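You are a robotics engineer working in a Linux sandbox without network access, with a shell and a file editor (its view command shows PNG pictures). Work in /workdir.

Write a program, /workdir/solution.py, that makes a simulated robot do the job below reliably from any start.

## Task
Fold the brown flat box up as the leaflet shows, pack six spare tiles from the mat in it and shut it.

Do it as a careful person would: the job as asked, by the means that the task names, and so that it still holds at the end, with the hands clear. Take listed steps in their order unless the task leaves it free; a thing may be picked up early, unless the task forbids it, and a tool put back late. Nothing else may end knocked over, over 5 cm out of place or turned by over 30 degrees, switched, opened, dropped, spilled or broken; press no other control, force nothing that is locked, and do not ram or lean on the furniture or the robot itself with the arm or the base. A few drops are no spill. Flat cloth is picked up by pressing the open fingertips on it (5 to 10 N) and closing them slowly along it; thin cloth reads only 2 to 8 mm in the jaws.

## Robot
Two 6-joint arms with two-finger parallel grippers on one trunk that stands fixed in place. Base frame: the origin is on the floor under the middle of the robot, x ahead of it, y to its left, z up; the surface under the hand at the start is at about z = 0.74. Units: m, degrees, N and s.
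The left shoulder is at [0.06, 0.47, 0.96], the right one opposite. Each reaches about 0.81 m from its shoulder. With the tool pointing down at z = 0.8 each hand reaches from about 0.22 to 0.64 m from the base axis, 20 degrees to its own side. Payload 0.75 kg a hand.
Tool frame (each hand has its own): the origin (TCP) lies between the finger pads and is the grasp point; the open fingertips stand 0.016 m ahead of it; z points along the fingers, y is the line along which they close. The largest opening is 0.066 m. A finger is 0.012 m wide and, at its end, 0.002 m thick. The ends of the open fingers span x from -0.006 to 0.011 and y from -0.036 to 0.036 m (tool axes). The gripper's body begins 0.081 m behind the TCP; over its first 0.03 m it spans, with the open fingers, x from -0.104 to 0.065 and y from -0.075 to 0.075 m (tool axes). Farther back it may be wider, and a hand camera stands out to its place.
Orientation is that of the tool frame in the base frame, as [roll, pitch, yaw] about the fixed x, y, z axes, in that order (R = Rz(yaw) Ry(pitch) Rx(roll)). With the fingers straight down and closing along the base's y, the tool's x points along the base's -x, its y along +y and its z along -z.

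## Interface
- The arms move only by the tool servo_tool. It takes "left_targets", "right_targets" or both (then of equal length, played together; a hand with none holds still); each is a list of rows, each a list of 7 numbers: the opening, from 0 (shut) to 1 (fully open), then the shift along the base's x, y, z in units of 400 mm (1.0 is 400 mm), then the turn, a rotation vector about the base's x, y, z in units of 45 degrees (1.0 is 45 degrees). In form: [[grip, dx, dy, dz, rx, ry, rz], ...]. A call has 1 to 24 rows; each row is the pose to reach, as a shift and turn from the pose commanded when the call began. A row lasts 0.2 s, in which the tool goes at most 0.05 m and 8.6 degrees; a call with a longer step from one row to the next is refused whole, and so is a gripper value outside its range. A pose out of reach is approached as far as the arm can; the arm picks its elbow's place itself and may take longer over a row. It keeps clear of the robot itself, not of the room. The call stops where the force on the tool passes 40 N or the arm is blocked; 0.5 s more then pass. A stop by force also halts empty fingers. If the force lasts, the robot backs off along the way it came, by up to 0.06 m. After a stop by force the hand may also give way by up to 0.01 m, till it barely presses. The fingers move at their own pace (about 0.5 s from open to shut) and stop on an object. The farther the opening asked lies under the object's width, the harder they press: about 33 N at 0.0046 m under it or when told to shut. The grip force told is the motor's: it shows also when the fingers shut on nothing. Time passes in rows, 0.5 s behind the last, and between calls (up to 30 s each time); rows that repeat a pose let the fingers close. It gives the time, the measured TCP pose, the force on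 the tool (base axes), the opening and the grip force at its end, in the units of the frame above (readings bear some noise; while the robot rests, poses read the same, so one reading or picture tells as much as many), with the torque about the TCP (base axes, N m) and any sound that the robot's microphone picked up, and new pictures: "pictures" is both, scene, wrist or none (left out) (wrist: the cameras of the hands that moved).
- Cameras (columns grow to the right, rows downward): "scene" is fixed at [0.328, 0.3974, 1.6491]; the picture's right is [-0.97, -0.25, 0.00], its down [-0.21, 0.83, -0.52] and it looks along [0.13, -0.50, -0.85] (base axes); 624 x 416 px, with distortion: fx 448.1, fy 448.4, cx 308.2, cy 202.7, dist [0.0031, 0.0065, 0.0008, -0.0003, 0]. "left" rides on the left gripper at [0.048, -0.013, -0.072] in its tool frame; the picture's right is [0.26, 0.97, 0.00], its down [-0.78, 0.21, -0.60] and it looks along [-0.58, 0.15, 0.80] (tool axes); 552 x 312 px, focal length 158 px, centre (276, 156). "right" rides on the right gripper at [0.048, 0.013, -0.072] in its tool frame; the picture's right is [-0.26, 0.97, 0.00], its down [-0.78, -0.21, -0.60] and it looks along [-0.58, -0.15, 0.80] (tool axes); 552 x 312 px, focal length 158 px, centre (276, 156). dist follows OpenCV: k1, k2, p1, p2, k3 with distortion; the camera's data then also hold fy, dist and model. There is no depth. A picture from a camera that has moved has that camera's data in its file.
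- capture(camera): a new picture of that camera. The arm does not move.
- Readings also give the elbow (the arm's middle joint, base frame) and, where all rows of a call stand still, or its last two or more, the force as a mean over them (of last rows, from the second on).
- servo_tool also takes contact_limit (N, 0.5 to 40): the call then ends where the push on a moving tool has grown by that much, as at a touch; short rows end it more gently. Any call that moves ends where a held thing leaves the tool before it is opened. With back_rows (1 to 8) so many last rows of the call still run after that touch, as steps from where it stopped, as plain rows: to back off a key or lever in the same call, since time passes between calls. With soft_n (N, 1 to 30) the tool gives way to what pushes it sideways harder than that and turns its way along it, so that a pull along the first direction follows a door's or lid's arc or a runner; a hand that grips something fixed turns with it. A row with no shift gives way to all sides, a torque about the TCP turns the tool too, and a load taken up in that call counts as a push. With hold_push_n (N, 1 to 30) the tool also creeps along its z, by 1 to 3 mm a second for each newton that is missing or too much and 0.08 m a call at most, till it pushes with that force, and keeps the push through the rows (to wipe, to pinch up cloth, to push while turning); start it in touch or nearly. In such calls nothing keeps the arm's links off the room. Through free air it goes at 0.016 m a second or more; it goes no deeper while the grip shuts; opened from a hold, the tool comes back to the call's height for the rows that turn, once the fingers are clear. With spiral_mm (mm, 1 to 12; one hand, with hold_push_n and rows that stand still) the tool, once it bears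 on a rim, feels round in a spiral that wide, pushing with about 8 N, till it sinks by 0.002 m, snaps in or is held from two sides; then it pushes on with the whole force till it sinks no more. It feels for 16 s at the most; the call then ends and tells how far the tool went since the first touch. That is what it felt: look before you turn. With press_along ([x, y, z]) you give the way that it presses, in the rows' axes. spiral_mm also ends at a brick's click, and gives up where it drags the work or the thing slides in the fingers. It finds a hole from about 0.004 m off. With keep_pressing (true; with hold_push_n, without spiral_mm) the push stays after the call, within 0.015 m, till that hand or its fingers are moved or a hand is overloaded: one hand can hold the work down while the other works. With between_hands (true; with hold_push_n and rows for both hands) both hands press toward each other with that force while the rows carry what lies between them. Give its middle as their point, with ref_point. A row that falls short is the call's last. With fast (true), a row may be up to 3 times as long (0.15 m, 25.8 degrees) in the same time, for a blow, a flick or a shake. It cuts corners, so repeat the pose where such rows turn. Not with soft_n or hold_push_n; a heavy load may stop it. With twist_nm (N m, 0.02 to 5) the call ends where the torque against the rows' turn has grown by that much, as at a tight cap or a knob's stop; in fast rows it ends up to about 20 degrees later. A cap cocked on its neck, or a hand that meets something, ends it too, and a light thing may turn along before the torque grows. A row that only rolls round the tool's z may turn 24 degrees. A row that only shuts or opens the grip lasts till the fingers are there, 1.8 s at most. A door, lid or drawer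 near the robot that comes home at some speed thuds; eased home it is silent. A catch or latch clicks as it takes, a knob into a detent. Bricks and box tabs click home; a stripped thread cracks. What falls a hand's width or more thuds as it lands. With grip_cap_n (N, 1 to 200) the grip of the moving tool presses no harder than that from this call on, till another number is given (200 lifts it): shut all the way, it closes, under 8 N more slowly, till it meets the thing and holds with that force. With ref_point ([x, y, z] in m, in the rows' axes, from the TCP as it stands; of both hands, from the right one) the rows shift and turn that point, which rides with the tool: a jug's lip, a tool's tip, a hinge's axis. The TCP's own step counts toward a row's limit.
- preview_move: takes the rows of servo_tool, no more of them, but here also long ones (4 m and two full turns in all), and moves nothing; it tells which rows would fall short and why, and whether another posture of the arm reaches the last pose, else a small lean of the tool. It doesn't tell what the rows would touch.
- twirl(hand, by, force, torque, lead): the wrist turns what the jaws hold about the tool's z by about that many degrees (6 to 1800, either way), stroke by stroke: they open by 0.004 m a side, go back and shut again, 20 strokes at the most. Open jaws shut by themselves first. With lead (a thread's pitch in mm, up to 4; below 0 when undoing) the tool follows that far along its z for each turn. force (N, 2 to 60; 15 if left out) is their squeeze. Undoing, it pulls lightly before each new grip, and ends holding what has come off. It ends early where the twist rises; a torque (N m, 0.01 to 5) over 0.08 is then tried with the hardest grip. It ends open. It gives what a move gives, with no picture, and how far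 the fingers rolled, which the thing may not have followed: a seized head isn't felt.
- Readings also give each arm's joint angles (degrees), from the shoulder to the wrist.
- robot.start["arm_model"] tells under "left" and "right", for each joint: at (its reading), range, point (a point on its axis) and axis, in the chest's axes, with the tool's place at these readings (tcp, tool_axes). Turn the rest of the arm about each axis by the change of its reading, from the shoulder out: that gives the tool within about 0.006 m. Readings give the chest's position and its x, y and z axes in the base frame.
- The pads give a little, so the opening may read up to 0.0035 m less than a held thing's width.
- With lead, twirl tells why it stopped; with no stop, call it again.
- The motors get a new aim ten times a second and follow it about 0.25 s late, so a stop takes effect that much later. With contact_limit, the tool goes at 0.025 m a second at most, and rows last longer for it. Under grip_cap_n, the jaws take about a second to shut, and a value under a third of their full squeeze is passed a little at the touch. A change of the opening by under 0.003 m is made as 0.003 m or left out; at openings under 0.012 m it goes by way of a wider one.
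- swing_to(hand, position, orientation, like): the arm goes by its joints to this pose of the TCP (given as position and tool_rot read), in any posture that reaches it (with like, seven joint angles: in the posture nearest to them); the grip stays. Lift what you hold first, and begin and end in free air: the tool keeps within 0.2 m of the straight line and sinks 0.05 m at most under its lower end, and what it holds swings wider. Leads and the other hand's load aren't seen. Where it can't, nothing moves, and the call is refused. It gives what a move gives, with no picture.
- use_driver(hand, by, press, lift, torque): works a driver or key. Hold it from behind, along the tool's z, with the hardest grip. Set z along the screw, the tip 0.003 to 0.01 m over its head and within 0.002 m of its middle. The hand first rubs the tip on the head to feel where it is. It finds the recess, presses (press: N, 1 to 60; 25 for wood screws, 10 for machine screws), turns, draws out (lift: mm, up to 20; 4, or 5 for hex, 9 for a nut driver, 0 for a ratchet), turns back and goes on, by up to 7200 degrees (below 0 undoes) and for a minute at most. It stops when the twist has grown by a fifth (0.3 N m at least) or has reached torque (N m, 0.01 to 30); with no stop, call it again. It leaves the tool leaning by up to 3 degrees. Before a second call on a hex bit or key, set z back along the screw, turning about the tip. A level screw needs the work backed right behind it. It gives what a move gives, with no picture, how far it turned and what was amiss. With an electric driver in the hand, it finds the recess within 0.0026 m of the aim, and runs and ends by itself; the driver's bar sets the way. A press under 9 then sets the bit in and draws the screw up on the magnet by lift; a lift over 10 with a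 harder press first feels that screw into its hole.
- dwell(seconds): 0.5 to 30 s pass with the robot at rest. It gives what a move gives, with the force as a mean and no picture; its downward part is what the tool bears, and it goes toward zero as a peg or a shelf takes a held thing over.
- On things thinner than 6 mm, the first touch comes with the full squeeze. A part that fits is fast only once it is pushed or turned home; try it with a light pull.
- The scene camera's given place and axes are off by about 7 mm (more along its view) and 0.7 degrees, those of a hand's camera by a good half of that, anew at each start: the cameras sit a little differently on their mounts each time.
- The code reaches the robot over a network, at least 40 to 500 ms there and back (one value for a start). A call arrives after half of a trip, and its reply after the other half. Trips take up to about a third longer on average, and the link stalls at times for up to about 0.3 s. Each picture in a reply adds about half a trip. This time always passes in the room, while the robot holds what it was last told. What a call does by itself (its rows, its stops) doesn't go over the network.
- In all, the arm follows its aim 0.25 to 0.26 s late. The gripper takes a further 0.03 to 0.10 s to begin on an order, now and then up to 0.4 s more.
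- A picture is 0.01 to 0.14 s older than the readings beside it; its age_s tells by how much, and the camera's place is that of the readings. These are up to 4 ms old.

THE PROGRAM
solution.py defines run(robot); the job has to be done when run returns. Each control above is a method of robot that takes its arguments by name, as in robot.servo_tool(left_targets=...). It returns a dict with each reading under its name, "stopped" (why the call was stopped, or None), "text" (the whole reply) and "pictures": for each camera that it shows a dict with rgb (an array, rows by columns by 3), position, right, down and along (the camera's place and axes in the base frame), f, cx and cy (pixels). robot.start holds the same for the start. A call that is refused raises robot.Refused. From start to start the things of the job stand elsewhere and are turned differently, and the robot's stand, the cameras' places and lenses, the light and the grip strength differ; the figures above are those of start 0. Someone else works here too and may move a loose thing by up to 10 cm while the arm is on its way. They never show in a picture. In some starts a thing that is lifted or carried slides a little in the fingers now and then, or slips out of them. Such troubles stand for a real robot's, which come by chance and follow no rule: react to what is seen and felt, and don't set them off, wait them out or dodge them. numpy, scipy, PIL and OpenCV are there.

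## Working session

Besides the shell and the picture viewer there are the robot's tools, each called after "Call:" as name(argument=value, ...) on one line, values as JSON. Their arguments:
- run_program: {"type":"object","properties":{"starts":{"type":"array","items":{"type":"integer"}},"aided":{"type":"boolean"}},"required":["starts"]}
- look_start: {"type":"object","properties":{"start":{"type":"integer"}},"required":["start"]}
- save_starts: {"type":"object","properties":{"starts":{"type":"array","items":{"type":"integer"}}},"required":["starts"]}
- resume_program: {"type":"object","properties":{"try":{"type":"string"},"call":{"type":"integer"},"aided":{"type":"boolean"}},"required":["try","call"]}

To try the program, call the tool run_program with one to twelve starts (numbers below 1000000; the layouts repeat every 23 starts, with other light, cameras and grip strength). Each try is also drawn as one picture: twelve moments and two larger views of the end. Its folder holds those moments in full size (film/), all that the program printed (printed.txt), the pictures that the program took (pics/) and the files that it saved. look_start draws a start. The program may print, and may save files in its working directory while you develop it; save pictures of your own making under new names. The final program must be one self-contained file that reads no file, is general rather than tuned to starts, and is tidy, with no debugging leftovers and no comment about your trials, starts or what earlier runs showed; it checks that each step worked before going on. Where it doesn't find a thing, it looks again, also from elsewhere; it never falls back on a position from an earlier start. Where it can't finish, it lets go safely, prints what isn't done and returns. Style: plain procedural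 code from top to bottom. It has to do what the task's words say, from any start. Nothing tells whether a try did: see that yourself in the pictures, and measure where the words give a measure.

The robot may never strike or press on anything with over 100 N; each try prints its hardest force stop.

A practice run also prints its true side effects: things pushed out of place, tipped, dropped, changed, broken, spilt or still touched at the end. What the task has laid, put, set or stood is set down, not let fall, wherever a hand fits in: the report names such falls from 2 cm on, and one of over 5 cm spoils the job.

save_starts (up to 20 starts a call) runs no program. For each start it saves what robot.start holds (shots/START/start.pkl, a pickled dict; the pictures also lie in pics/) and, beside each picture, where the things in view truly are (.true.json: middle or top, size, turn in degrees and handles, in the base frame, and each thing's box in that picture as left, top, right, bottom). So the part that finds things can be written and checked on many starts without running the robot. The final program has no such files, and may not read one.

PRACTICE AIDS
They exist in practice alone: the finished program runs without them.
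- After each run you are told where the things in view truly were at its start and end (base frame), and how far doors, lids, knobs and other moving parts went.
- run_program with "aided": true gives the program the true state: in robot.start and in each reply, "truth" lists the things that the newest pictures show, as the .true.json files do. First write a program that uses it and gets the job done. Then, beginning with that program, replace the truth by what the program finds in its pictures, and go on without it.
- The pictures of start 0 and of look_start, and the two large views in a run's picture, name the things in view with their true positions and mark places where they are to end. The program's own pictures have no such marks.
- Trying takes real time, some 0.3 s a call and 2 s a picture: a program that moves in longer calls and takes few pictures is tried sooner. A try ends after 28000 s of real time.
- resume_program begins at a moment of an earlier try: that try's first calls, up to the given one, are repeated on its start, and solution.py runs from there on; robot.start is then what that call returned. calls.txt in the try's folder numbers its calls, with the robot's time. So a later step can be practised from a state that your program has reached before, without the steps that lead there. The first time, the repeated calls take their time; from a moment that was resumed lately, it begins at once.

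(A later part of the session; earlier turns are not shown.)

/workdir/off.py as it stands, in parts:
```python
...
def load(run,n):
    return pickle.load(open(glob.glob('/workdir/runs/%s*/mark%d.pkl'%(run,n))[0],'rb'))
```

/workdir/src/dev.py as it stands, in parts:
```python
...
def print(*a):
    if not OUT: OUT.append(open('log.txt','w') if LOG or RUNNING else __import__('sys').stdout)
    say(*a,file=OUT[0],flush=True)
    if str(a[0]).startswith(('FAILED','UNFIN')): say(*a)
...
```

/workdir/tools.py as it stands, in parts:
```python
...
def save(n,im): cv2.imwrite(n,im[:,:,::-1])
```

View /tmp/lastcheck.png

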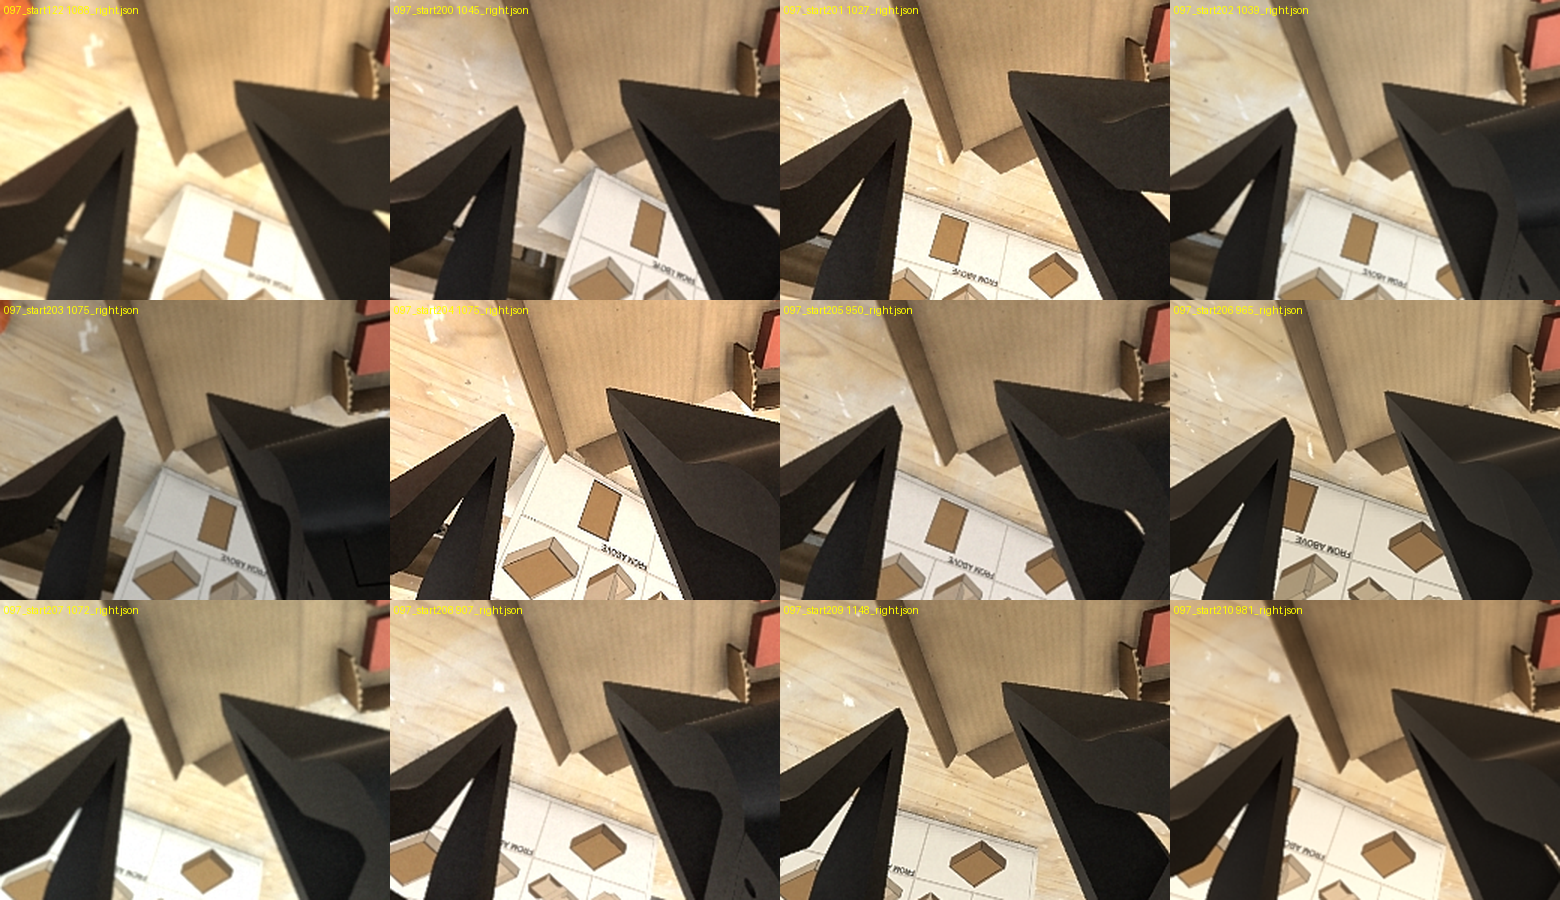

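```bash
cd /workdir; cat > lastcheck.py <<'E'
import sys,glob,json,os
import numpy as np
from PIL import Image, ImageDraw
run=sys.argv[1]
ims=[]
for d in sorted(glob.glob(f'runs/{run}_start*')):
    fs=sorted(glob.glob(d+'/pics/*_right.json'),key=lambda f:int(os.path.basename(f).split('_')[0]))
    sel=[]
    for f in fs:
        j=json.load(open(f))
        p=j.get('position'); a=j.get('along')
        if 0.98<p[2]<1.02 and a[2]<-0.72 and a[0]>0.45 and -0.27<p[1]<-0.15: sel.append(f)
    f=sel[-1]
    im=Image.open(f.replace('.json','.png')).convert('RGB').crop((130,0,390,200)).resize((390,300),Image.LANCZOS)
    ImageDraw.Draw(im).text((4,284),os.path.basename(d)+' '+os.path.basename(f)+' n=%d'%len(sel),fill=(255,255,0))
    ims.append(im)
W=Image.new('RGB',(390*4,300*((len(ims)+3)//4)))
for i,im in enumerate(ims): W.paste(im,(390*(i%4),300*(i//4)))
W.save('/tmp/lastcheck.png')
E
python3 lastcheck.py 097
```

```text
(no output)
```

View /tmp/lastcheck.png

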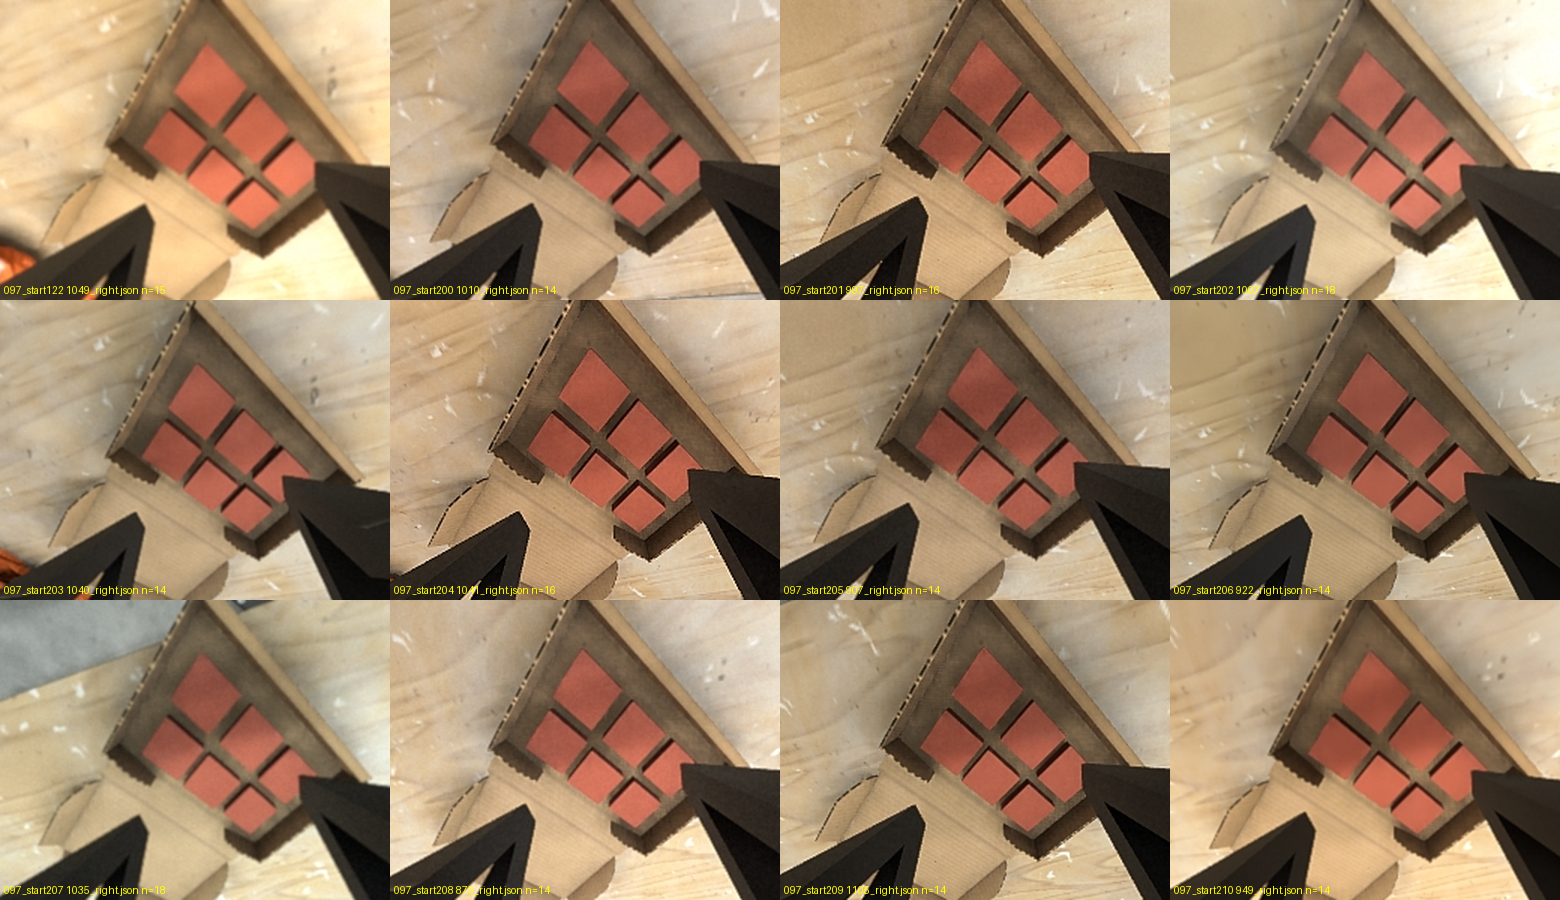

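```bash
cd /workdir; cat > checks.py <<'E'
import sys,glob,json,os
import numpy as np
from PIL import Image, ImageDraw
rows=[]
for s in sys.argv[2:]:
    d=f'runs/{sys.argv[1]}_start{s}'
    fs=sorted(glob.glob(d+'/pics/*_right.json'),key=lambda f:int(os.path.basename(f).split('_')[0]))
    sel=[]
    for f in fs:
        j=json.load(open(f))
        p=j.get('position'); a=j.get('along')
        if 0.98<p[2]<1.02 and a[2]<-0.72 and a[0]>0.45 and -0.27<p[1]<-0.15: sel.append(f)
    n=lambda f:int(os.path.basename(f).split('_')[0])
    keep=[f for i,f in enumerate(sel) if i==len(sel)-1 or n(sel[i+1])-n(f)>1]
    row=[]
    for f in keep:
        im=Image.open(f.replace('.json','.png')).convert('RGB').crop((180,0,380,180))
        ImageDraw.Draw(im).text((4,168),s+' '+str(n(f)),fill=(255,255,0))
        row.append(im)
    rows.append(row)
W=Image.new('RGB',(200*max(map(len,rows)),180*len(rows)))
for r,row in enumerate(rows):
    for i,im in enumerate(row): W.paste(im,(200*i,180*r))
W.save('/tmp/checks.png')
E
python3 checks.py 097 122 201 202 204 207
python3 - <<'E'
import glob
from PIL import Image, ImageDraw
ims=[]
for d in sorted(glob.glob('/workdir/runs/097_start*')):
    f=sorted(glob.glob(d+'/film/*.png'))[-1]
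    im=Image.open(f).convert('RGB').resize((468,312),Image.LANCZOS)
    ImageDraw.Draw(im).text((4,300),d[-8:]+' '+f.split('/')[-1],fill=(255,255,0))
    ims.append(im)
W=Image.new('RGB',(468*4,312*3))
for i,im in enumerate(ims): W.paste(im,(468*(i%4),312*(i//4)))
W.save('/tmp/ends.png')
E
```

```text
(no output)
```

View /tmp/checks.png

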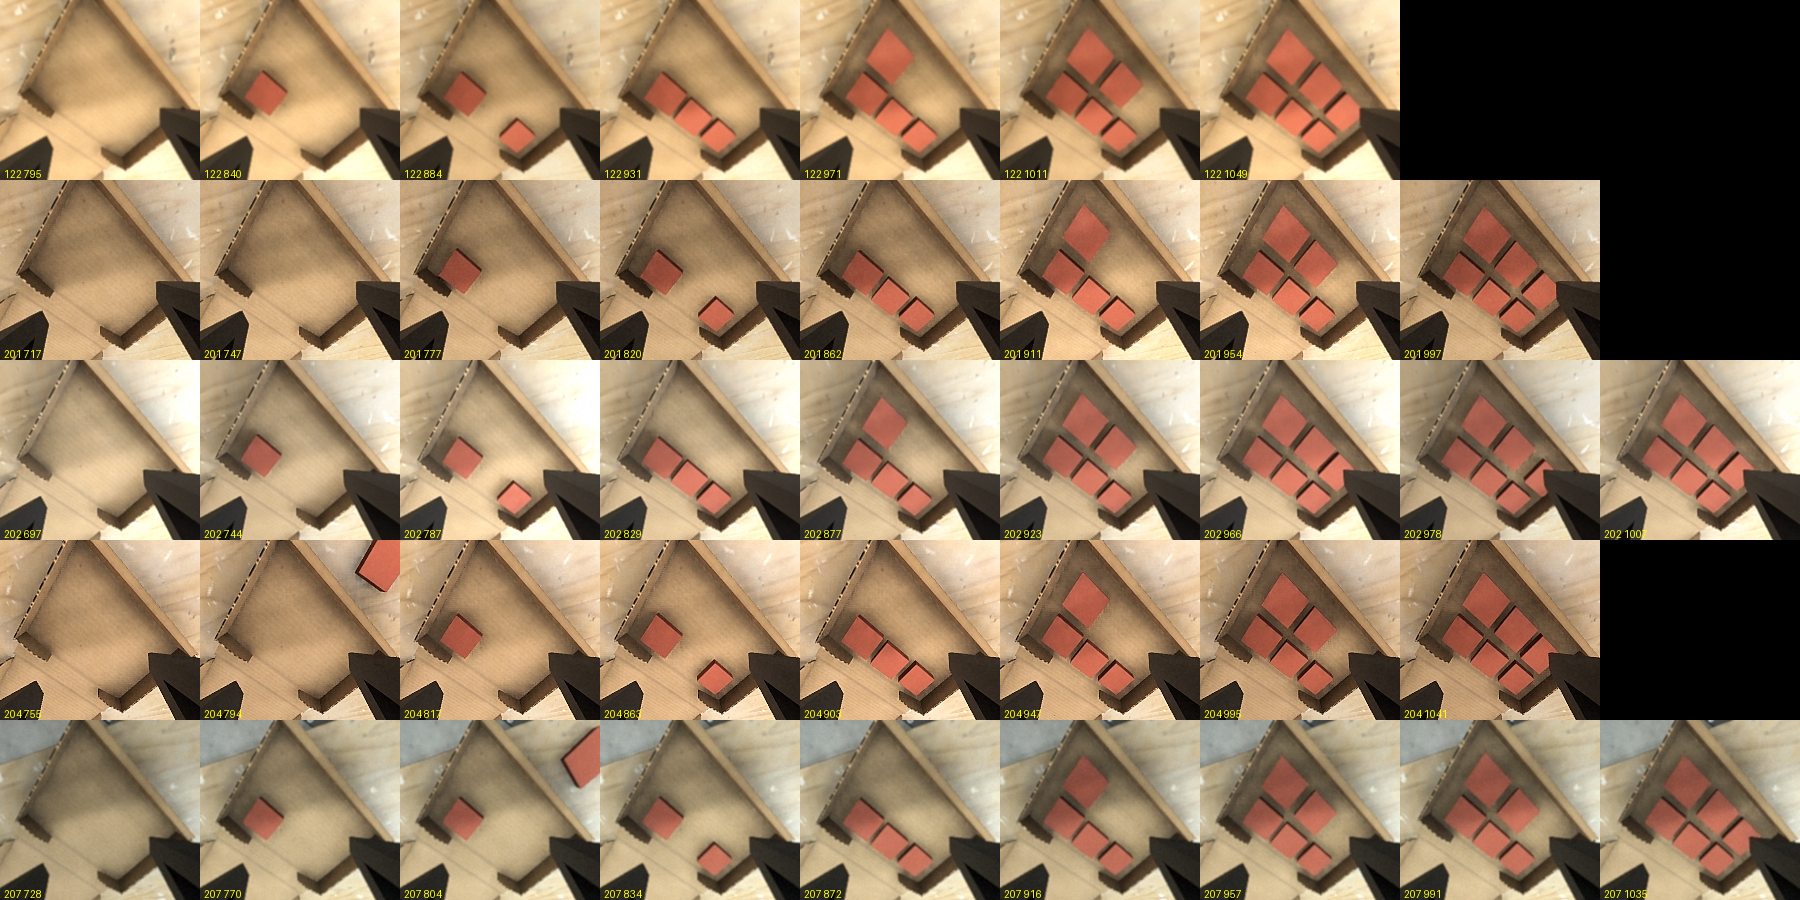

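View /tmp/ends.png

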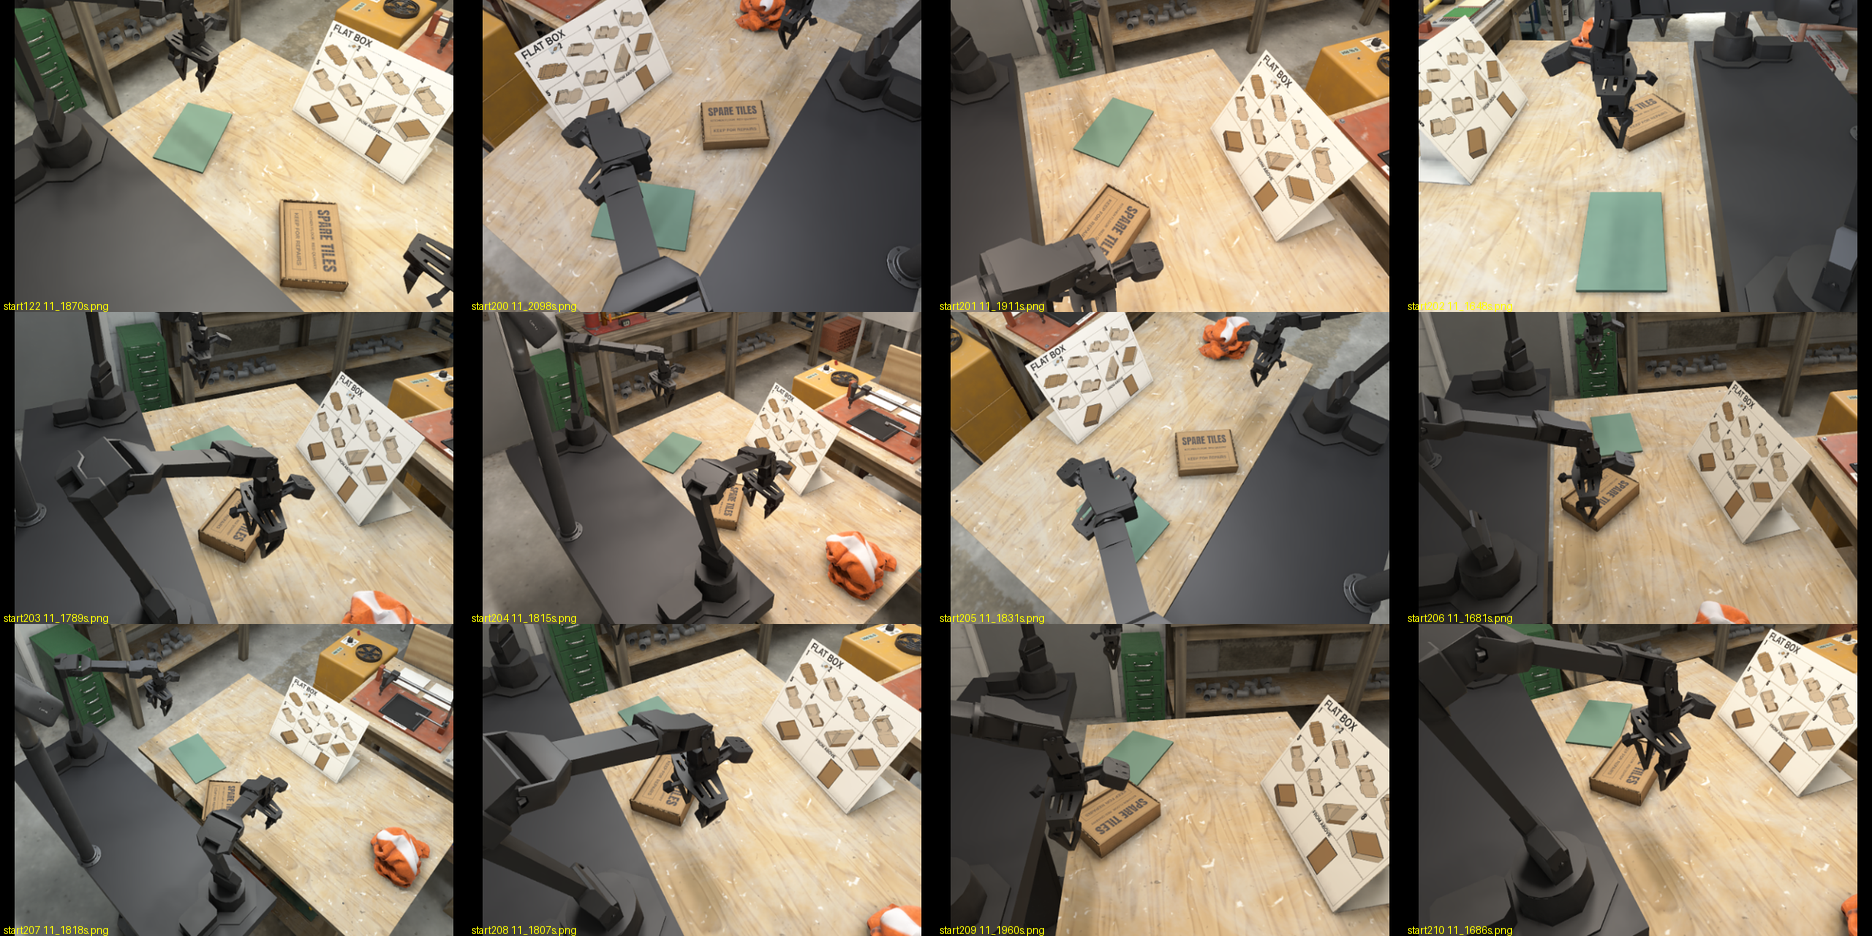

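```bash
cd /workdir; sed -n '/^def carry_tile/,/^def check_tiles/p' solution.py | head -120; grep -n "def grip_tile\|def take_tile\|def pick" solution.py
```

```text
def carry_tile(rig, hand, tile, goal, quarters):
    """Takes a tile and sets it down at goal, turned by one of these quarter turns. Returns whether it got there."""
    arm, above = rig.arms[hand], lambda T, z: moved(T, [0, 0, z])
    pick, lay, gap = plan_carry(rig, hand, tile, goal, quarters)
    rig.missed.append(tile)
    for _ in range(4):
        travel(rig, hand, above(pick, 60), FULL_GAP)
        seen = next(iter(loose_tiles(rig, hand, tile, 130)), None)
        if inside(rig, tile) and (seen is None or apart(seen, tile) > 25):
            break
        if seen is None:
            return False
        period = 180 if seen[3] == UPSET else 90
        seen[2] = tile[2] + (seen[2] - tile[2] + period / 2) % period - period / 2
        tile, before = seen, pick
        pick, lay, gap = plan_carry(rig, hand, tile, goal, quarters)
        if np.linalg.norm(difference(pick, before)) < 25:
            break
    place(rig, hand, above(pick, 25), gap)
    go(rig, hand, pick, pace=(8, 4))
    if fingertip(rig, hand)[2] < apply(pick, TIP)[2] + 8:
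        go(rig, hand, aimed_pose(rig, hand), 0, rest=4, grip_cap_n=25)
    held = abs(arm.gap - TILE[0]) < 5
    if held:
        rig.missed.pop()
        rig.carrying, height = True, 55 if hand == 'right' else 36
        glide(rig, {hand: [(above(T, height), 0) for T in (pick, lay)]}, pace=(15, 6))
        place(rig, hand, above(lay, 24))
        rig.carrying = False
        go(rig, hand, above(lay, -2), pace=(7, 4), rest=1)
    go(rig, hand, aimed_pose(rig, hand), TILE[0] + 7, rest=3)
    go(rig, hand, above(aimed_pose(rig, hand), 70), pace=(10, 4))
    return held and tile[3] != UPSET


def drag_tile(rig, tile, goal):
    """Presses the shut fingertips on a tile that lies flat in the box and slides it to goal."""
    pose = lambda spot, z, yaw: tool_pose([*spot[:2], TABLE + THICK + TILE[1] + z], [0, 0, -1],
                                          turn([0, 0, yaw]) @ [0, 1, 0])
    yaw = easiest(rig, 'right', goal[2] + np.arange(0, 360, 90), lambda yaw: [pose(tile, 0, yaw)])
    travel(rig, 'right', pose(tile, 50, yaw), 0)
    place(rig, 'right', pose(tile, 6, yaw))
    for spot in (tile, goal):
        go(rig, 'right', pose(spot, 0, yaw), pace=(4, 4), push={'right': ([0, 0, -6], TIP)}, rest=1)
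    go(rig, 'right', pose(goal, 50, yaw), pace=(8, 4))


def clears_lid(rig, tile):
    """Whether a tile in the box leaves room for the lid's wings and flap and for the back wall."""
    corners = apply(np.linalg.inv(box_pose(rig)) @ tile_frame(tile),
                    TILE[0] / 2 * np.array([(1, 1, 0), (1, -1, 0), (-1, 1, 0), (-1, -1, 0)]))
    return (np.abs(corners[:, :2] - (0, 10)) < (90, 66)).all()


def check_tiles(rig):
```

```bash
cd /workdir; cat > rounds.py <<'E'
import sys,glob,json,os
from PIL import Image, ImageDraw
rows=[]
for spec in sys.argv[2:]:
    s,a,b=spec.split(':')
    d=f'runs/{sys.argv[1]}_start{s}'
    n=lambda f:int(os.path.basename(f).split('_')[0])
    fs=[f for f in sorted(glob.glob(d+'/pics/*.png'),key=n) if int(a)<n(f)<=int(b)]
    print(s,[os.path.basename(f) for f in fs])
    row=[]
    for f in fs[:9]:
        im=Image.open(f).convert('RGB')
        if 'scene' not in f: im=im.crop((150,0,400,250))
        im=im.resize((210,210),Image.LANCZOS)
        ImageDraw.Draw(im).text((4,198),s+' '+os.path.basename(f)[:-4],fill=(255,255,0))
        row.append(im)
    rows.append(row)
W=Image.new('RGB',(210*max(map(len,rows)),210*len(rows)))
for r,row in enumerate(rows):
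    for i,im in enumerate(row): W.paste(im,(210*i,210*r))
W.save('/tmp/rounds.png')
E
python3 rounds.py 097 201:717:765 204:755:806 207:770:820 207:957:1005 202:966:1007
```

```text
201 ['723_left.png', '724_left.png', '726_left.png', '743_right.png', '746_right.png', '747_right.png', '752_left.png', '753_left.png', '762_right.png']
204 ['761_left.png', '762_left.png', '765_left.png', '783_right.png', '793_right.png', '794_right.png', '800_left.png', '801_left.png', '805_right.png']
207 ['776_left.png', '777_left.png', '779_left.png', '794_right.png', '803_right.png', '804_right.png', '810_left.png', '811_left.png', '816_right.png', '818_right.png']
207 ['964_left.png', '965_left.png', '968_left.png', '971_left.png', '983_scene.png', '986_right.png', '987_right.png', '990_right.png', '991_right.png', '998_left.png', '999_left.png', '1001_left.png', '1004_left.png']
202 ['977_right.png', '978_right.png', '984_left.png', '989_right.png', '992_right.png', '1006_right.png', '1007_right.png']
```

View /tmp/rounds.png

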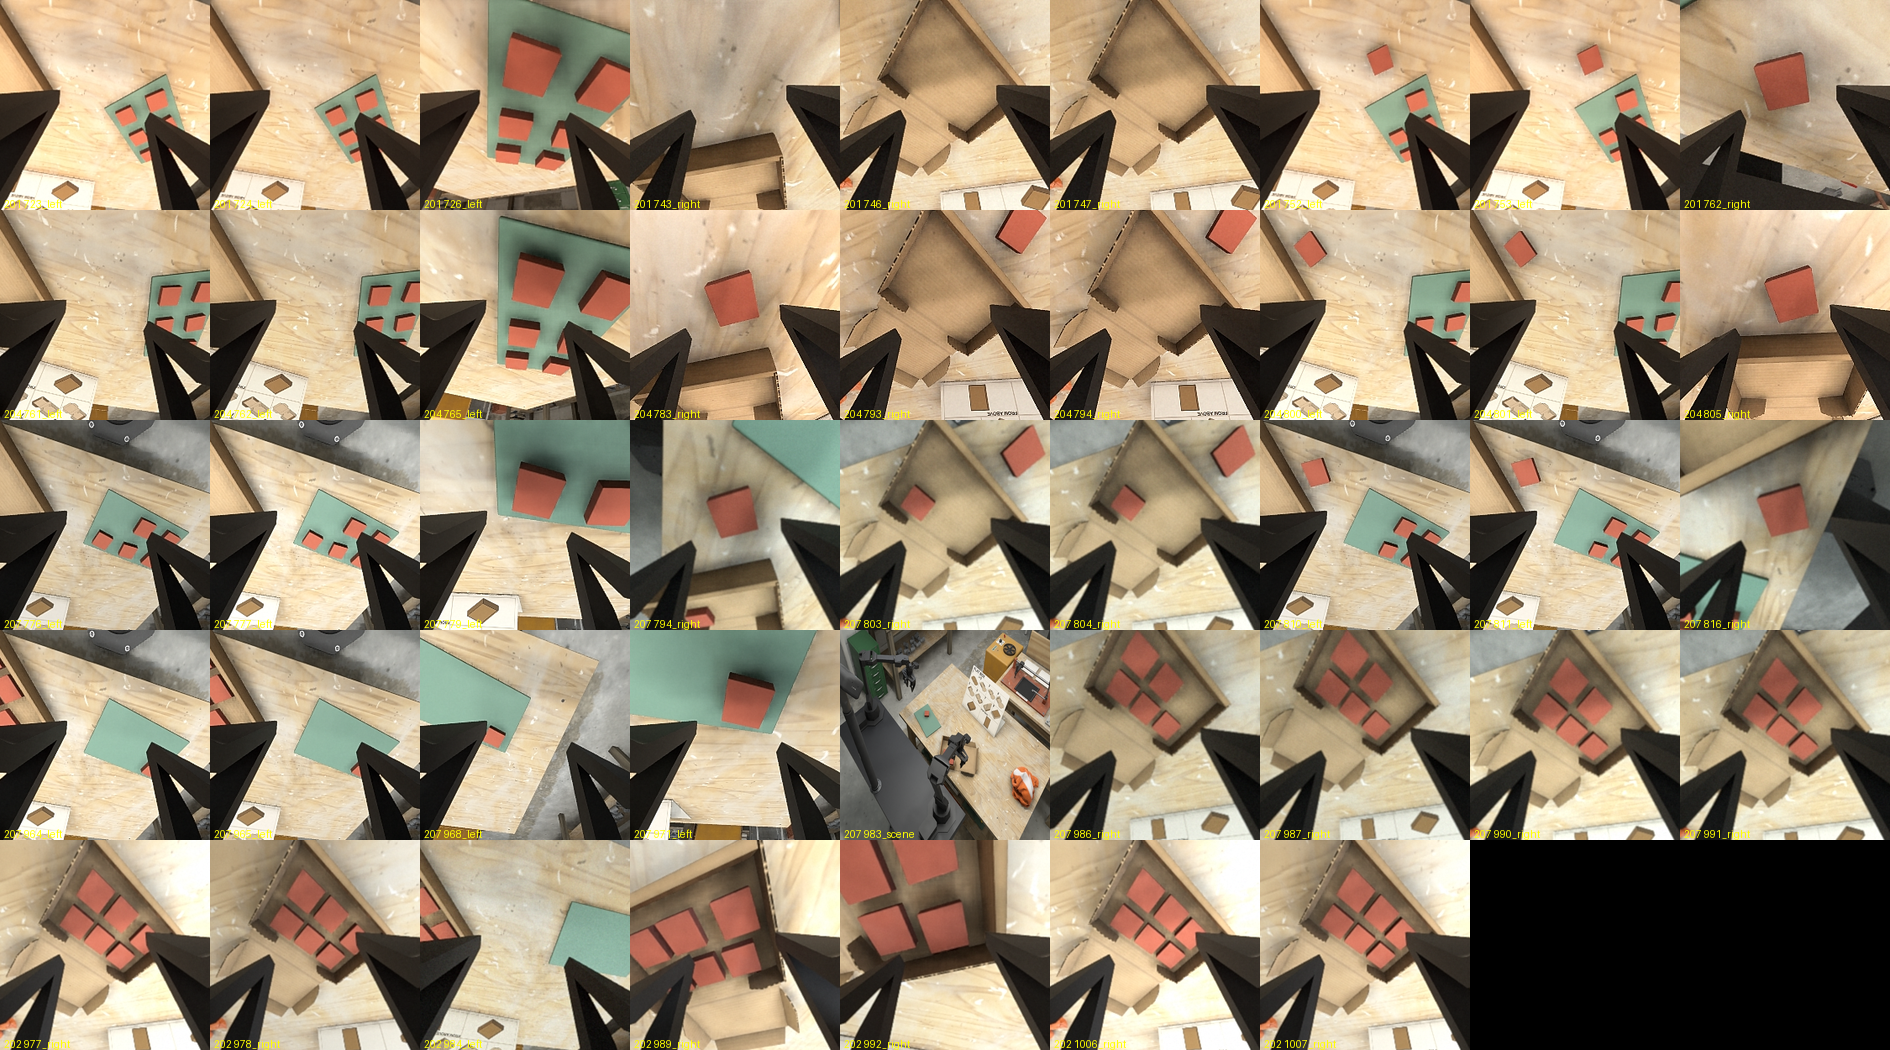

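```bash
cd /workdir; grep -n "carrying" solution.py; sed -n '/^def attempt/,/^def run/p' solution.py; sed -n '/^STEPS/,/^$/p' solution.py
```

```text
449:                          carrying=False, clicks=0, packed=[], shapes=[{}], leeway=0)
655:        if reply['stopped'] and 'left the tool' in reply['stopped'] and not rig.carrying:
1677:        rig.carrying, height = True, 55 if hand == 'right' else 36
1680:        rig.carrying = False
2030:            if rig.carrying and arm.grip == 0 and abs(arm.gap - TILE[0]) < 5:
2034:    rig.carrying = False
def attempt(rig, step, *arguments, tries=8):
    """Does a step; after a mishap, takes the hands away, looks for the box anew and begins it again,
    content with fainter lines. Returns what was amiss."""
    for count in range(tries):
        rig.leeway = 0.04 * min(count, 3)
        try:
            if count:
                stand_clear(rig)
            if count and step not in (get_ready, stand_clear):
                find_box(rig, 150, 60)
            return step(rig, *arguments)
        except (Unfinished, rig.robot.Refused) as mishap:
            amiss = str(mishap)
    return amiss


def run(robot):
STEPS = [('finding the blank', get_ready),
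         ('raising the right side', first_side),
         ('raising the left side', crease_at, WORK, ['sideL'], 43.5, 82, 5),
         ('folding the right ears in', ears_of, 'R', -75),
         ('folding the left ears in', ears_of, 'L', 45),
         ('raising the front wall', raise_front),
         ('creasing the rim', curl_hook),
         ('rolling the front wall over', fold_front),
         ('seating the tabs', seat_tabs),
         ('raising the right wing', crease_at, LID_WORK, ['wingR'], 33.1, 58, 6),
         ('raising the left wing', crease_at, LID_WORK, ['wingL'], 33.1, 58, 6),
         ('raising the tuck flap', crease_at, LID_WORK, ['tuck'], 34.2, 68, 5, 18),
         ('packing the tiles', pack_tiles),
         ('shutting the lid', shut_lid)]
```

```bash
cd /workdir; cat > shirt.py <<'E'
import sys,glob,json,os
import numpy as np, cv2
from PIL import Image, ImageDraw
d=sys.argv[1]; P=np.array([float(v) for v in sys.argv[2].split(',')])
n=lambda f:int(os.path.basename(f).split('_')[0])
ims=[]
for f in sorted(glob.glob(d+'/pics/*.json'),key=n):
    j=json.load(open(f))
    p=np.array(j['position']); R=np.array([j['right'],j['down'],j['along']])
    q=R@(P-p)
    if q[2]<0.05: continue
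    u=j['cx']+j['f']*q[0]/q[2]; v=j['cy']+j['f']*q[1]/q[2]
    im=np.array(Image.open(f.replace('.json','.png')).convert('RGB'))
    if not(10<u<im.shape[1]-10 and 10<v<im.shape[0]-10): continue
    if np.linalg.norm(P-p)>0.6: continue
    xs=np.linspace(-0.25,0.25,200)
    X,Y=np.meshgrid(xs,xs,indexing='ij')
    W=np.stack([P[0]-X,P[1]+0.08-Y,np.full_like(X,0.765)],-1)
    Q=(W-p)@R.T
    z=np.maximum(Q[...,2],1e-3)
    out=cv2.remap(im,(j['cx']+j['f']*Q[...,0]/z).astype('f4'),(j['cy']+j['f']*Q[...,1]/z).astype('f4'),cv2.INTER_LINEAR)
    o=Image.fromarray(out); ImageDraw.Draw(o).text((2,188),os.path.basename(f)[:-5],fill=(255,255,0))
    ims.append(o)
print(len(ims))
ims=ims[:54]
W=Image.new('RGB',(200*9,200*((len(ims)+8)//9)))
for i,im in enumerate(ims): W.paste(im,(200*(i%9),200*(i//9)))
W.save('/tmp/shirt.png')
E
python3 shirt.py runs/097_start122 0.505,-0.61,0.77
```

```text
54
```

View /tmp/shirt.png

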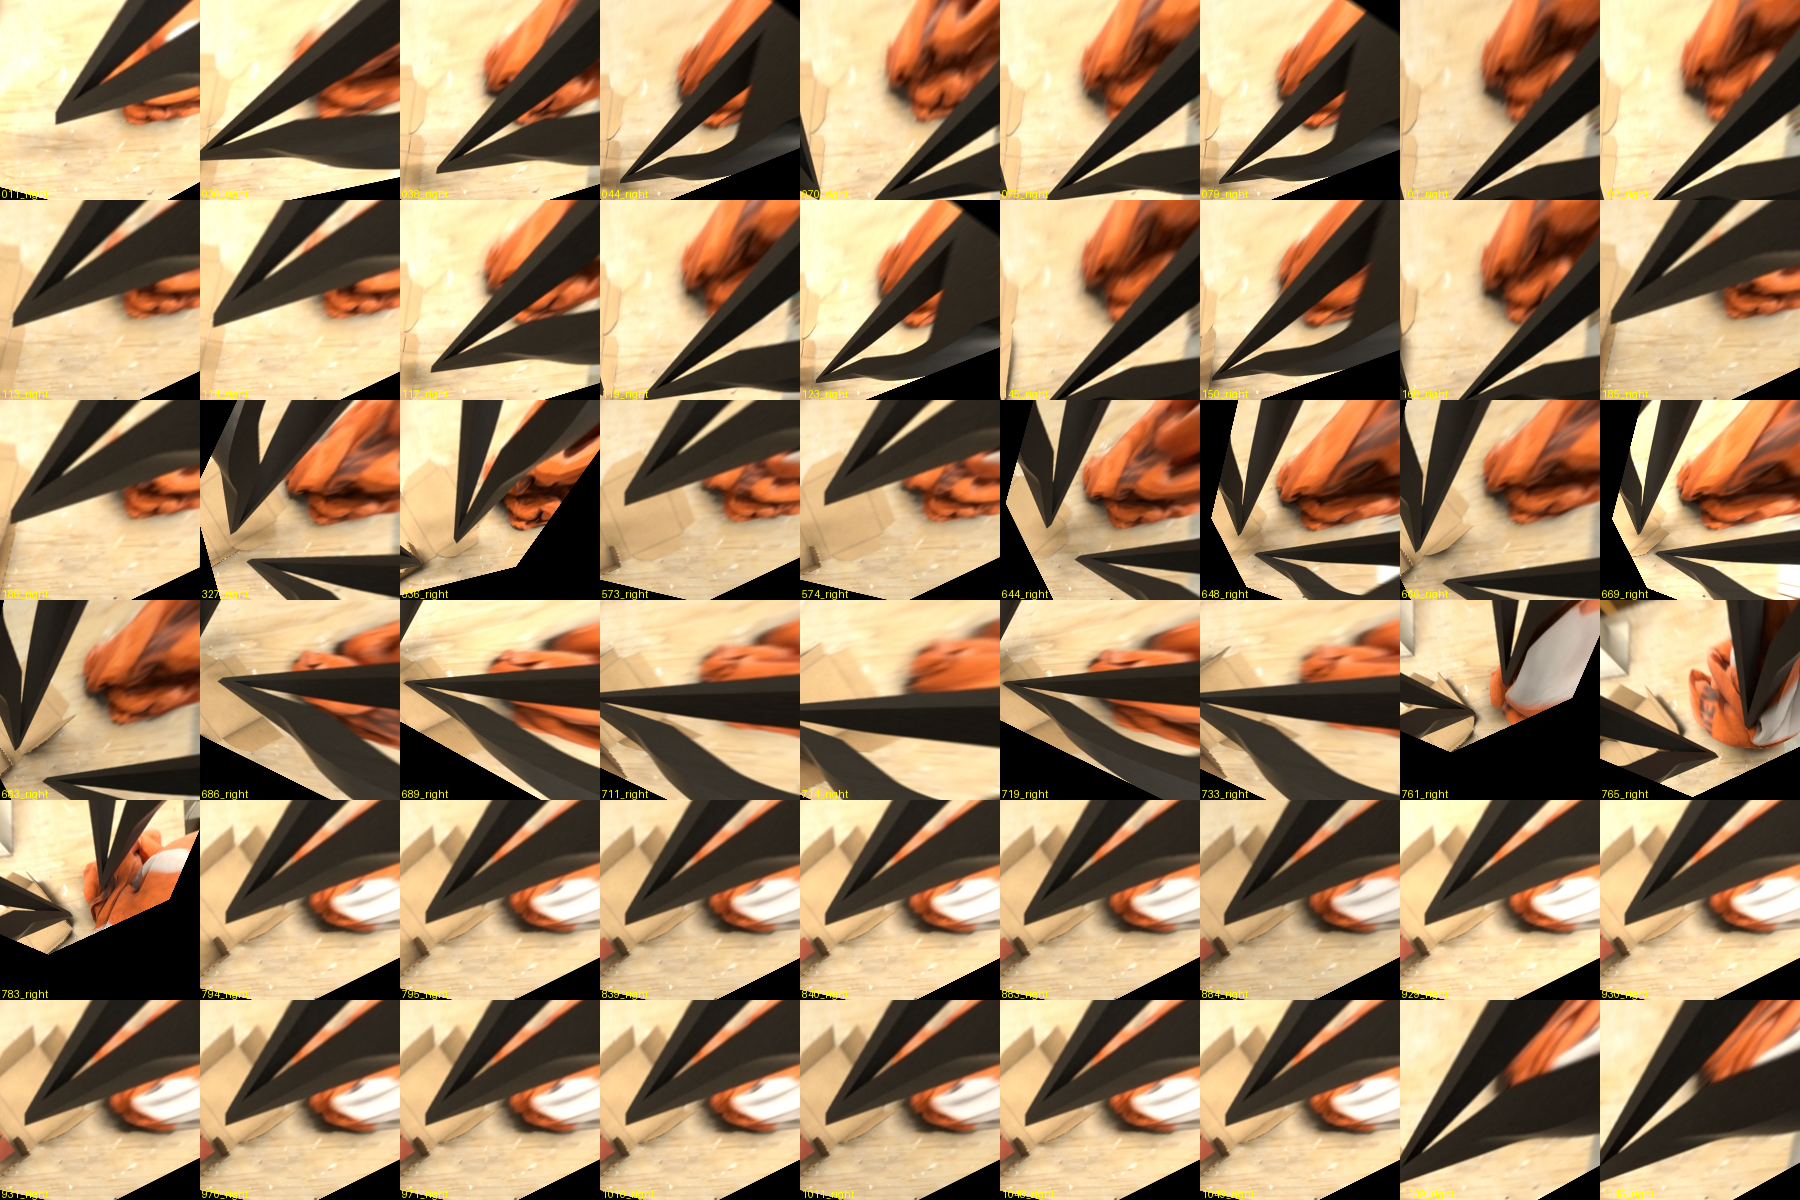

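```bash
cd /workdir; python3 - <<'E'
import glob,os,json
from PIL import Image, ImageDraw
d='runs/097_start122'
n=lambda f:int(os.path.basename(f).split('_')[0])
fs=[f for f in sorted(glob.glob(d+'/pics/*.png'),key=n) if 733<n(f)<=795]
W=Image.new('RGB',(552*3,312*((len(fs)+2)//3)))
for i,f in enumerate(fs):
    im=Image.open(f).convert('RGB').resize((552,312)); ImageDraw.Draw(im).text((4,300),os.path.basename(f),fill=(255,255,0))
    j=json.load(open(f.replace('.png','.json'))); print(os.path.basename(f),j['position'],j['along'])
    W.paste(im,(552*(i%3),312*(i//3)))
W.save('/tmp/a.png')
E
grep -n "LID_WORK\|^WORK" solution.py; sed -n '/^def crease_at/,/^def first_side/p' solution.py | head -60
```

```text
738_right.png [0.4906, -0.427, 0.8957] [0.5615, 0.1694, -0.8099]
742_right.png [0.4864, -0.4212, 0.8467] [0.5357, 0.2162, -0.8162]
761_right.png [0.4502, -0.5233, 0.8948] [0.5447, 0.1793, -0.8192]
765_right.png [0.3464, -0.6319, 0.896] [0.5189, 0.1935, -0.8327]
768_right.png [0.4809, -0.4096, 0.8481] [0.5546, 0.2014, -0.8074]
783_right.png [0.4452, -0.5154, 0.8949] [0.5452, 0.1804, -0.8186]
786_right.png [0.302, -0.2857, 0.8977] [-0.2172, 0.4998, -0.8385]
791_right.png [0.3222, -0.3129, 0.898] [-0.1972, 0.5041, -0.8409]
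794_right.png [0.3093, -0.2116, 0.9942] [0.6448, -0.1773, -0.7435]
795_right.png [0.3093, -0.2115, 0.9944] [0.645, -0.1771, -0.7433]
880:WORK = (412, -210, 207)
1996:LID_WORK = (368, -195, 216)
2006:         ('raising the right wing', crease_at, LID_WORK, ['wingR'], 33.1, 58, 6),
2007:         ('raising the left wing', crease_at, LID_WORK, ['wingL'], 33.1, 58, 6),
2008:         ('raising the tuck flap', crease_at, LID_WORK, ['tuck'], 34.2, 68, 5, 18),
def crease_at(rig, spot, *flap):
    move_box(rig, spot)
    crease_flap(rig, *flap)


def ears_of(rig, side, x):
    move_box(rig, WORK)
    crease_ears(rig, side, x)


LID_WORK = (368, -195, 216)
STEPS = [('finding the blank', get_ready),
         ('raising the right side', first_side),
         ('raising the left side', crease_at, WORK, ['sideL'], 43.5, 82, 5),
         ('folding the right ears in', ears_of, 'R', -75),
         ('folding the left ears in', ears_of, 'L', 45),
         ('raising the front wall', raise_front),
         ('creasing the rim', curl_hook),
         ('rolling the front wall over', fold_front),
         ('seating the tabs', seat_tabs),
         ('raising the right wing', crease_at, LID_WORK, ['wingR'], 33.1, 58, 6),
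         ('raising the left wing', crease_at, LID_WORK, ['wingL'], 33.1, 58, 6),
         ('raising the tuck flap', crease_at, LID_WORK, ['tuck'], 34.2, 68, 5, 18),
         ('packing the tiles', pack_tiles),
         ('shutting the lid', shut_lid)]


def retreat(rig, hand):
    """Parks a hand. Where the robot's body or the other arm bars its way, shifts it up and away from them first."""
    arm = rig.arms[hand]
    for _ in range(3):
        with suppress(Unfinished):
            return park(rig, hand)
        with suppress(Unfinished):
            send(rig, {hand: [(moved(arm.command, [15, 10 if hand == 'left' else -10, 30]), arm.grip)]})
        arm.aim = arm.q


def stand_clear(rig):
    """Lets go, setting down a tile that is still in the jaws, and parks the hands, the higher one first."""
    hands = sorted(HANDS, key=lambda hand: -rig.arms[hand].read[2, 3])
    for hand in hands:
        arm = rig.arms[hand]
        with suppress(Unfinished):
            if rig.carrying and arm.grip == 0 and abs(arm.gap - TILE[0]) < 5:
                go(rig, hand, moved(true_pose(rig, hand), [0, 0, TABLE + 8 - fingertip(rig, hand)[2]]), pace=(6, 4))
        with suppress(Unfinished):
            go(rig, hand, true_pose(rig, hand), min(FULL_GAP, arm.gap + 14), rest=3)
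    rig.carrying = False
    for hand in hands:
        retreat(rig, hand)


def attempt(rig, step, *arguments, tries=8):
    """Does a step; after a mishap, takes the hands away, looks for the box anew and begins it again,
    content with fainter lines. Returns what was amiss."""
    for count in range(tries):
        rig.leeway = 0.04 * min(count, 3)
        try:
            if count:
```

View /tmp/a.png

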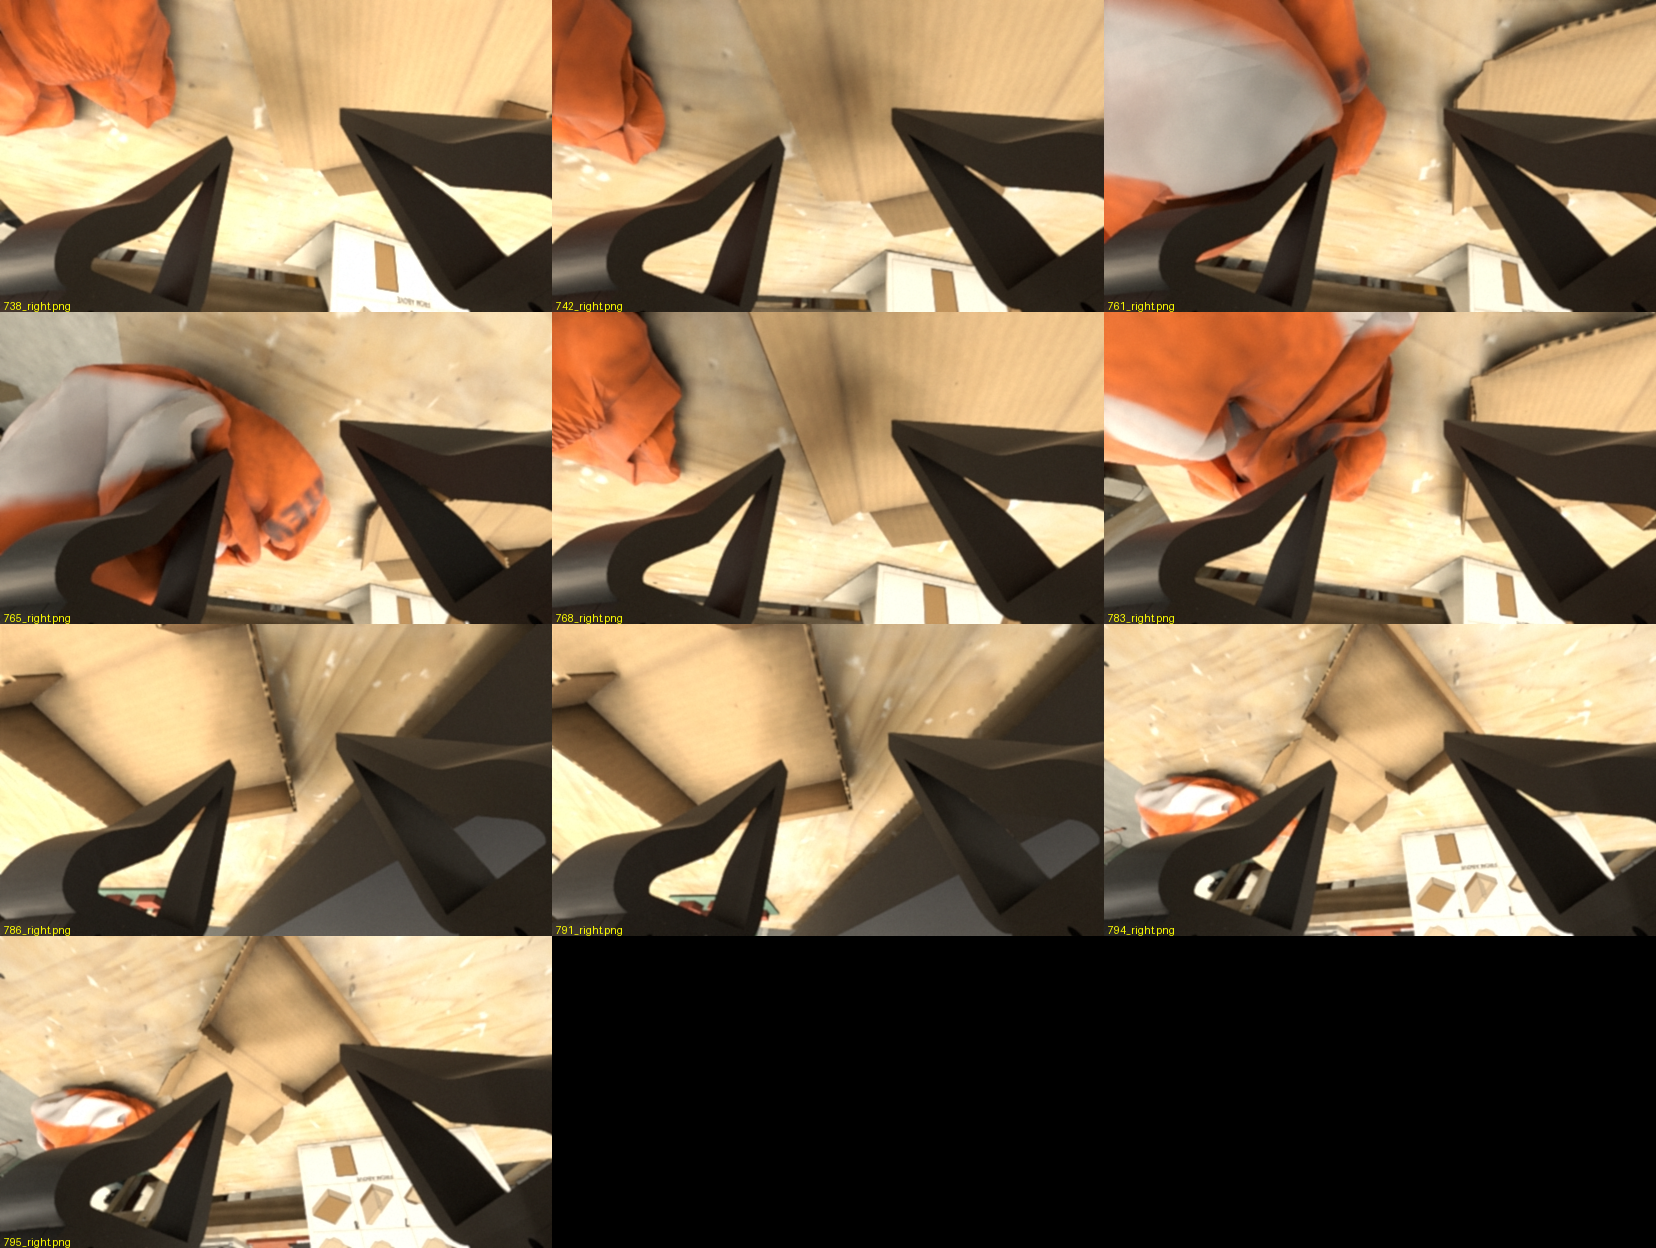

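```bash
cd /workdir; python3 - <<'E'
import glob,json,re
seen={}
for f in glob.glob('shots/*/pics/*.true.json')+glob.glob('shots/*/*.true.json'):
    s=int(f.split('/')[1]); 
    j=json.load(open(f))
    items=j if isinstance(j,list) else j.get('things',j)
    for t in (items if isinstance(items,list) else items.values()):
        if isinstance(t,dict) and 'shirt' in str(t.get('name','')):
            seen[s%23]=t
for k in sorted(seen): print(k,{a:b for a,b in seen[k].items() if a not in('box','name')})
E
```

```text
(no output)
```

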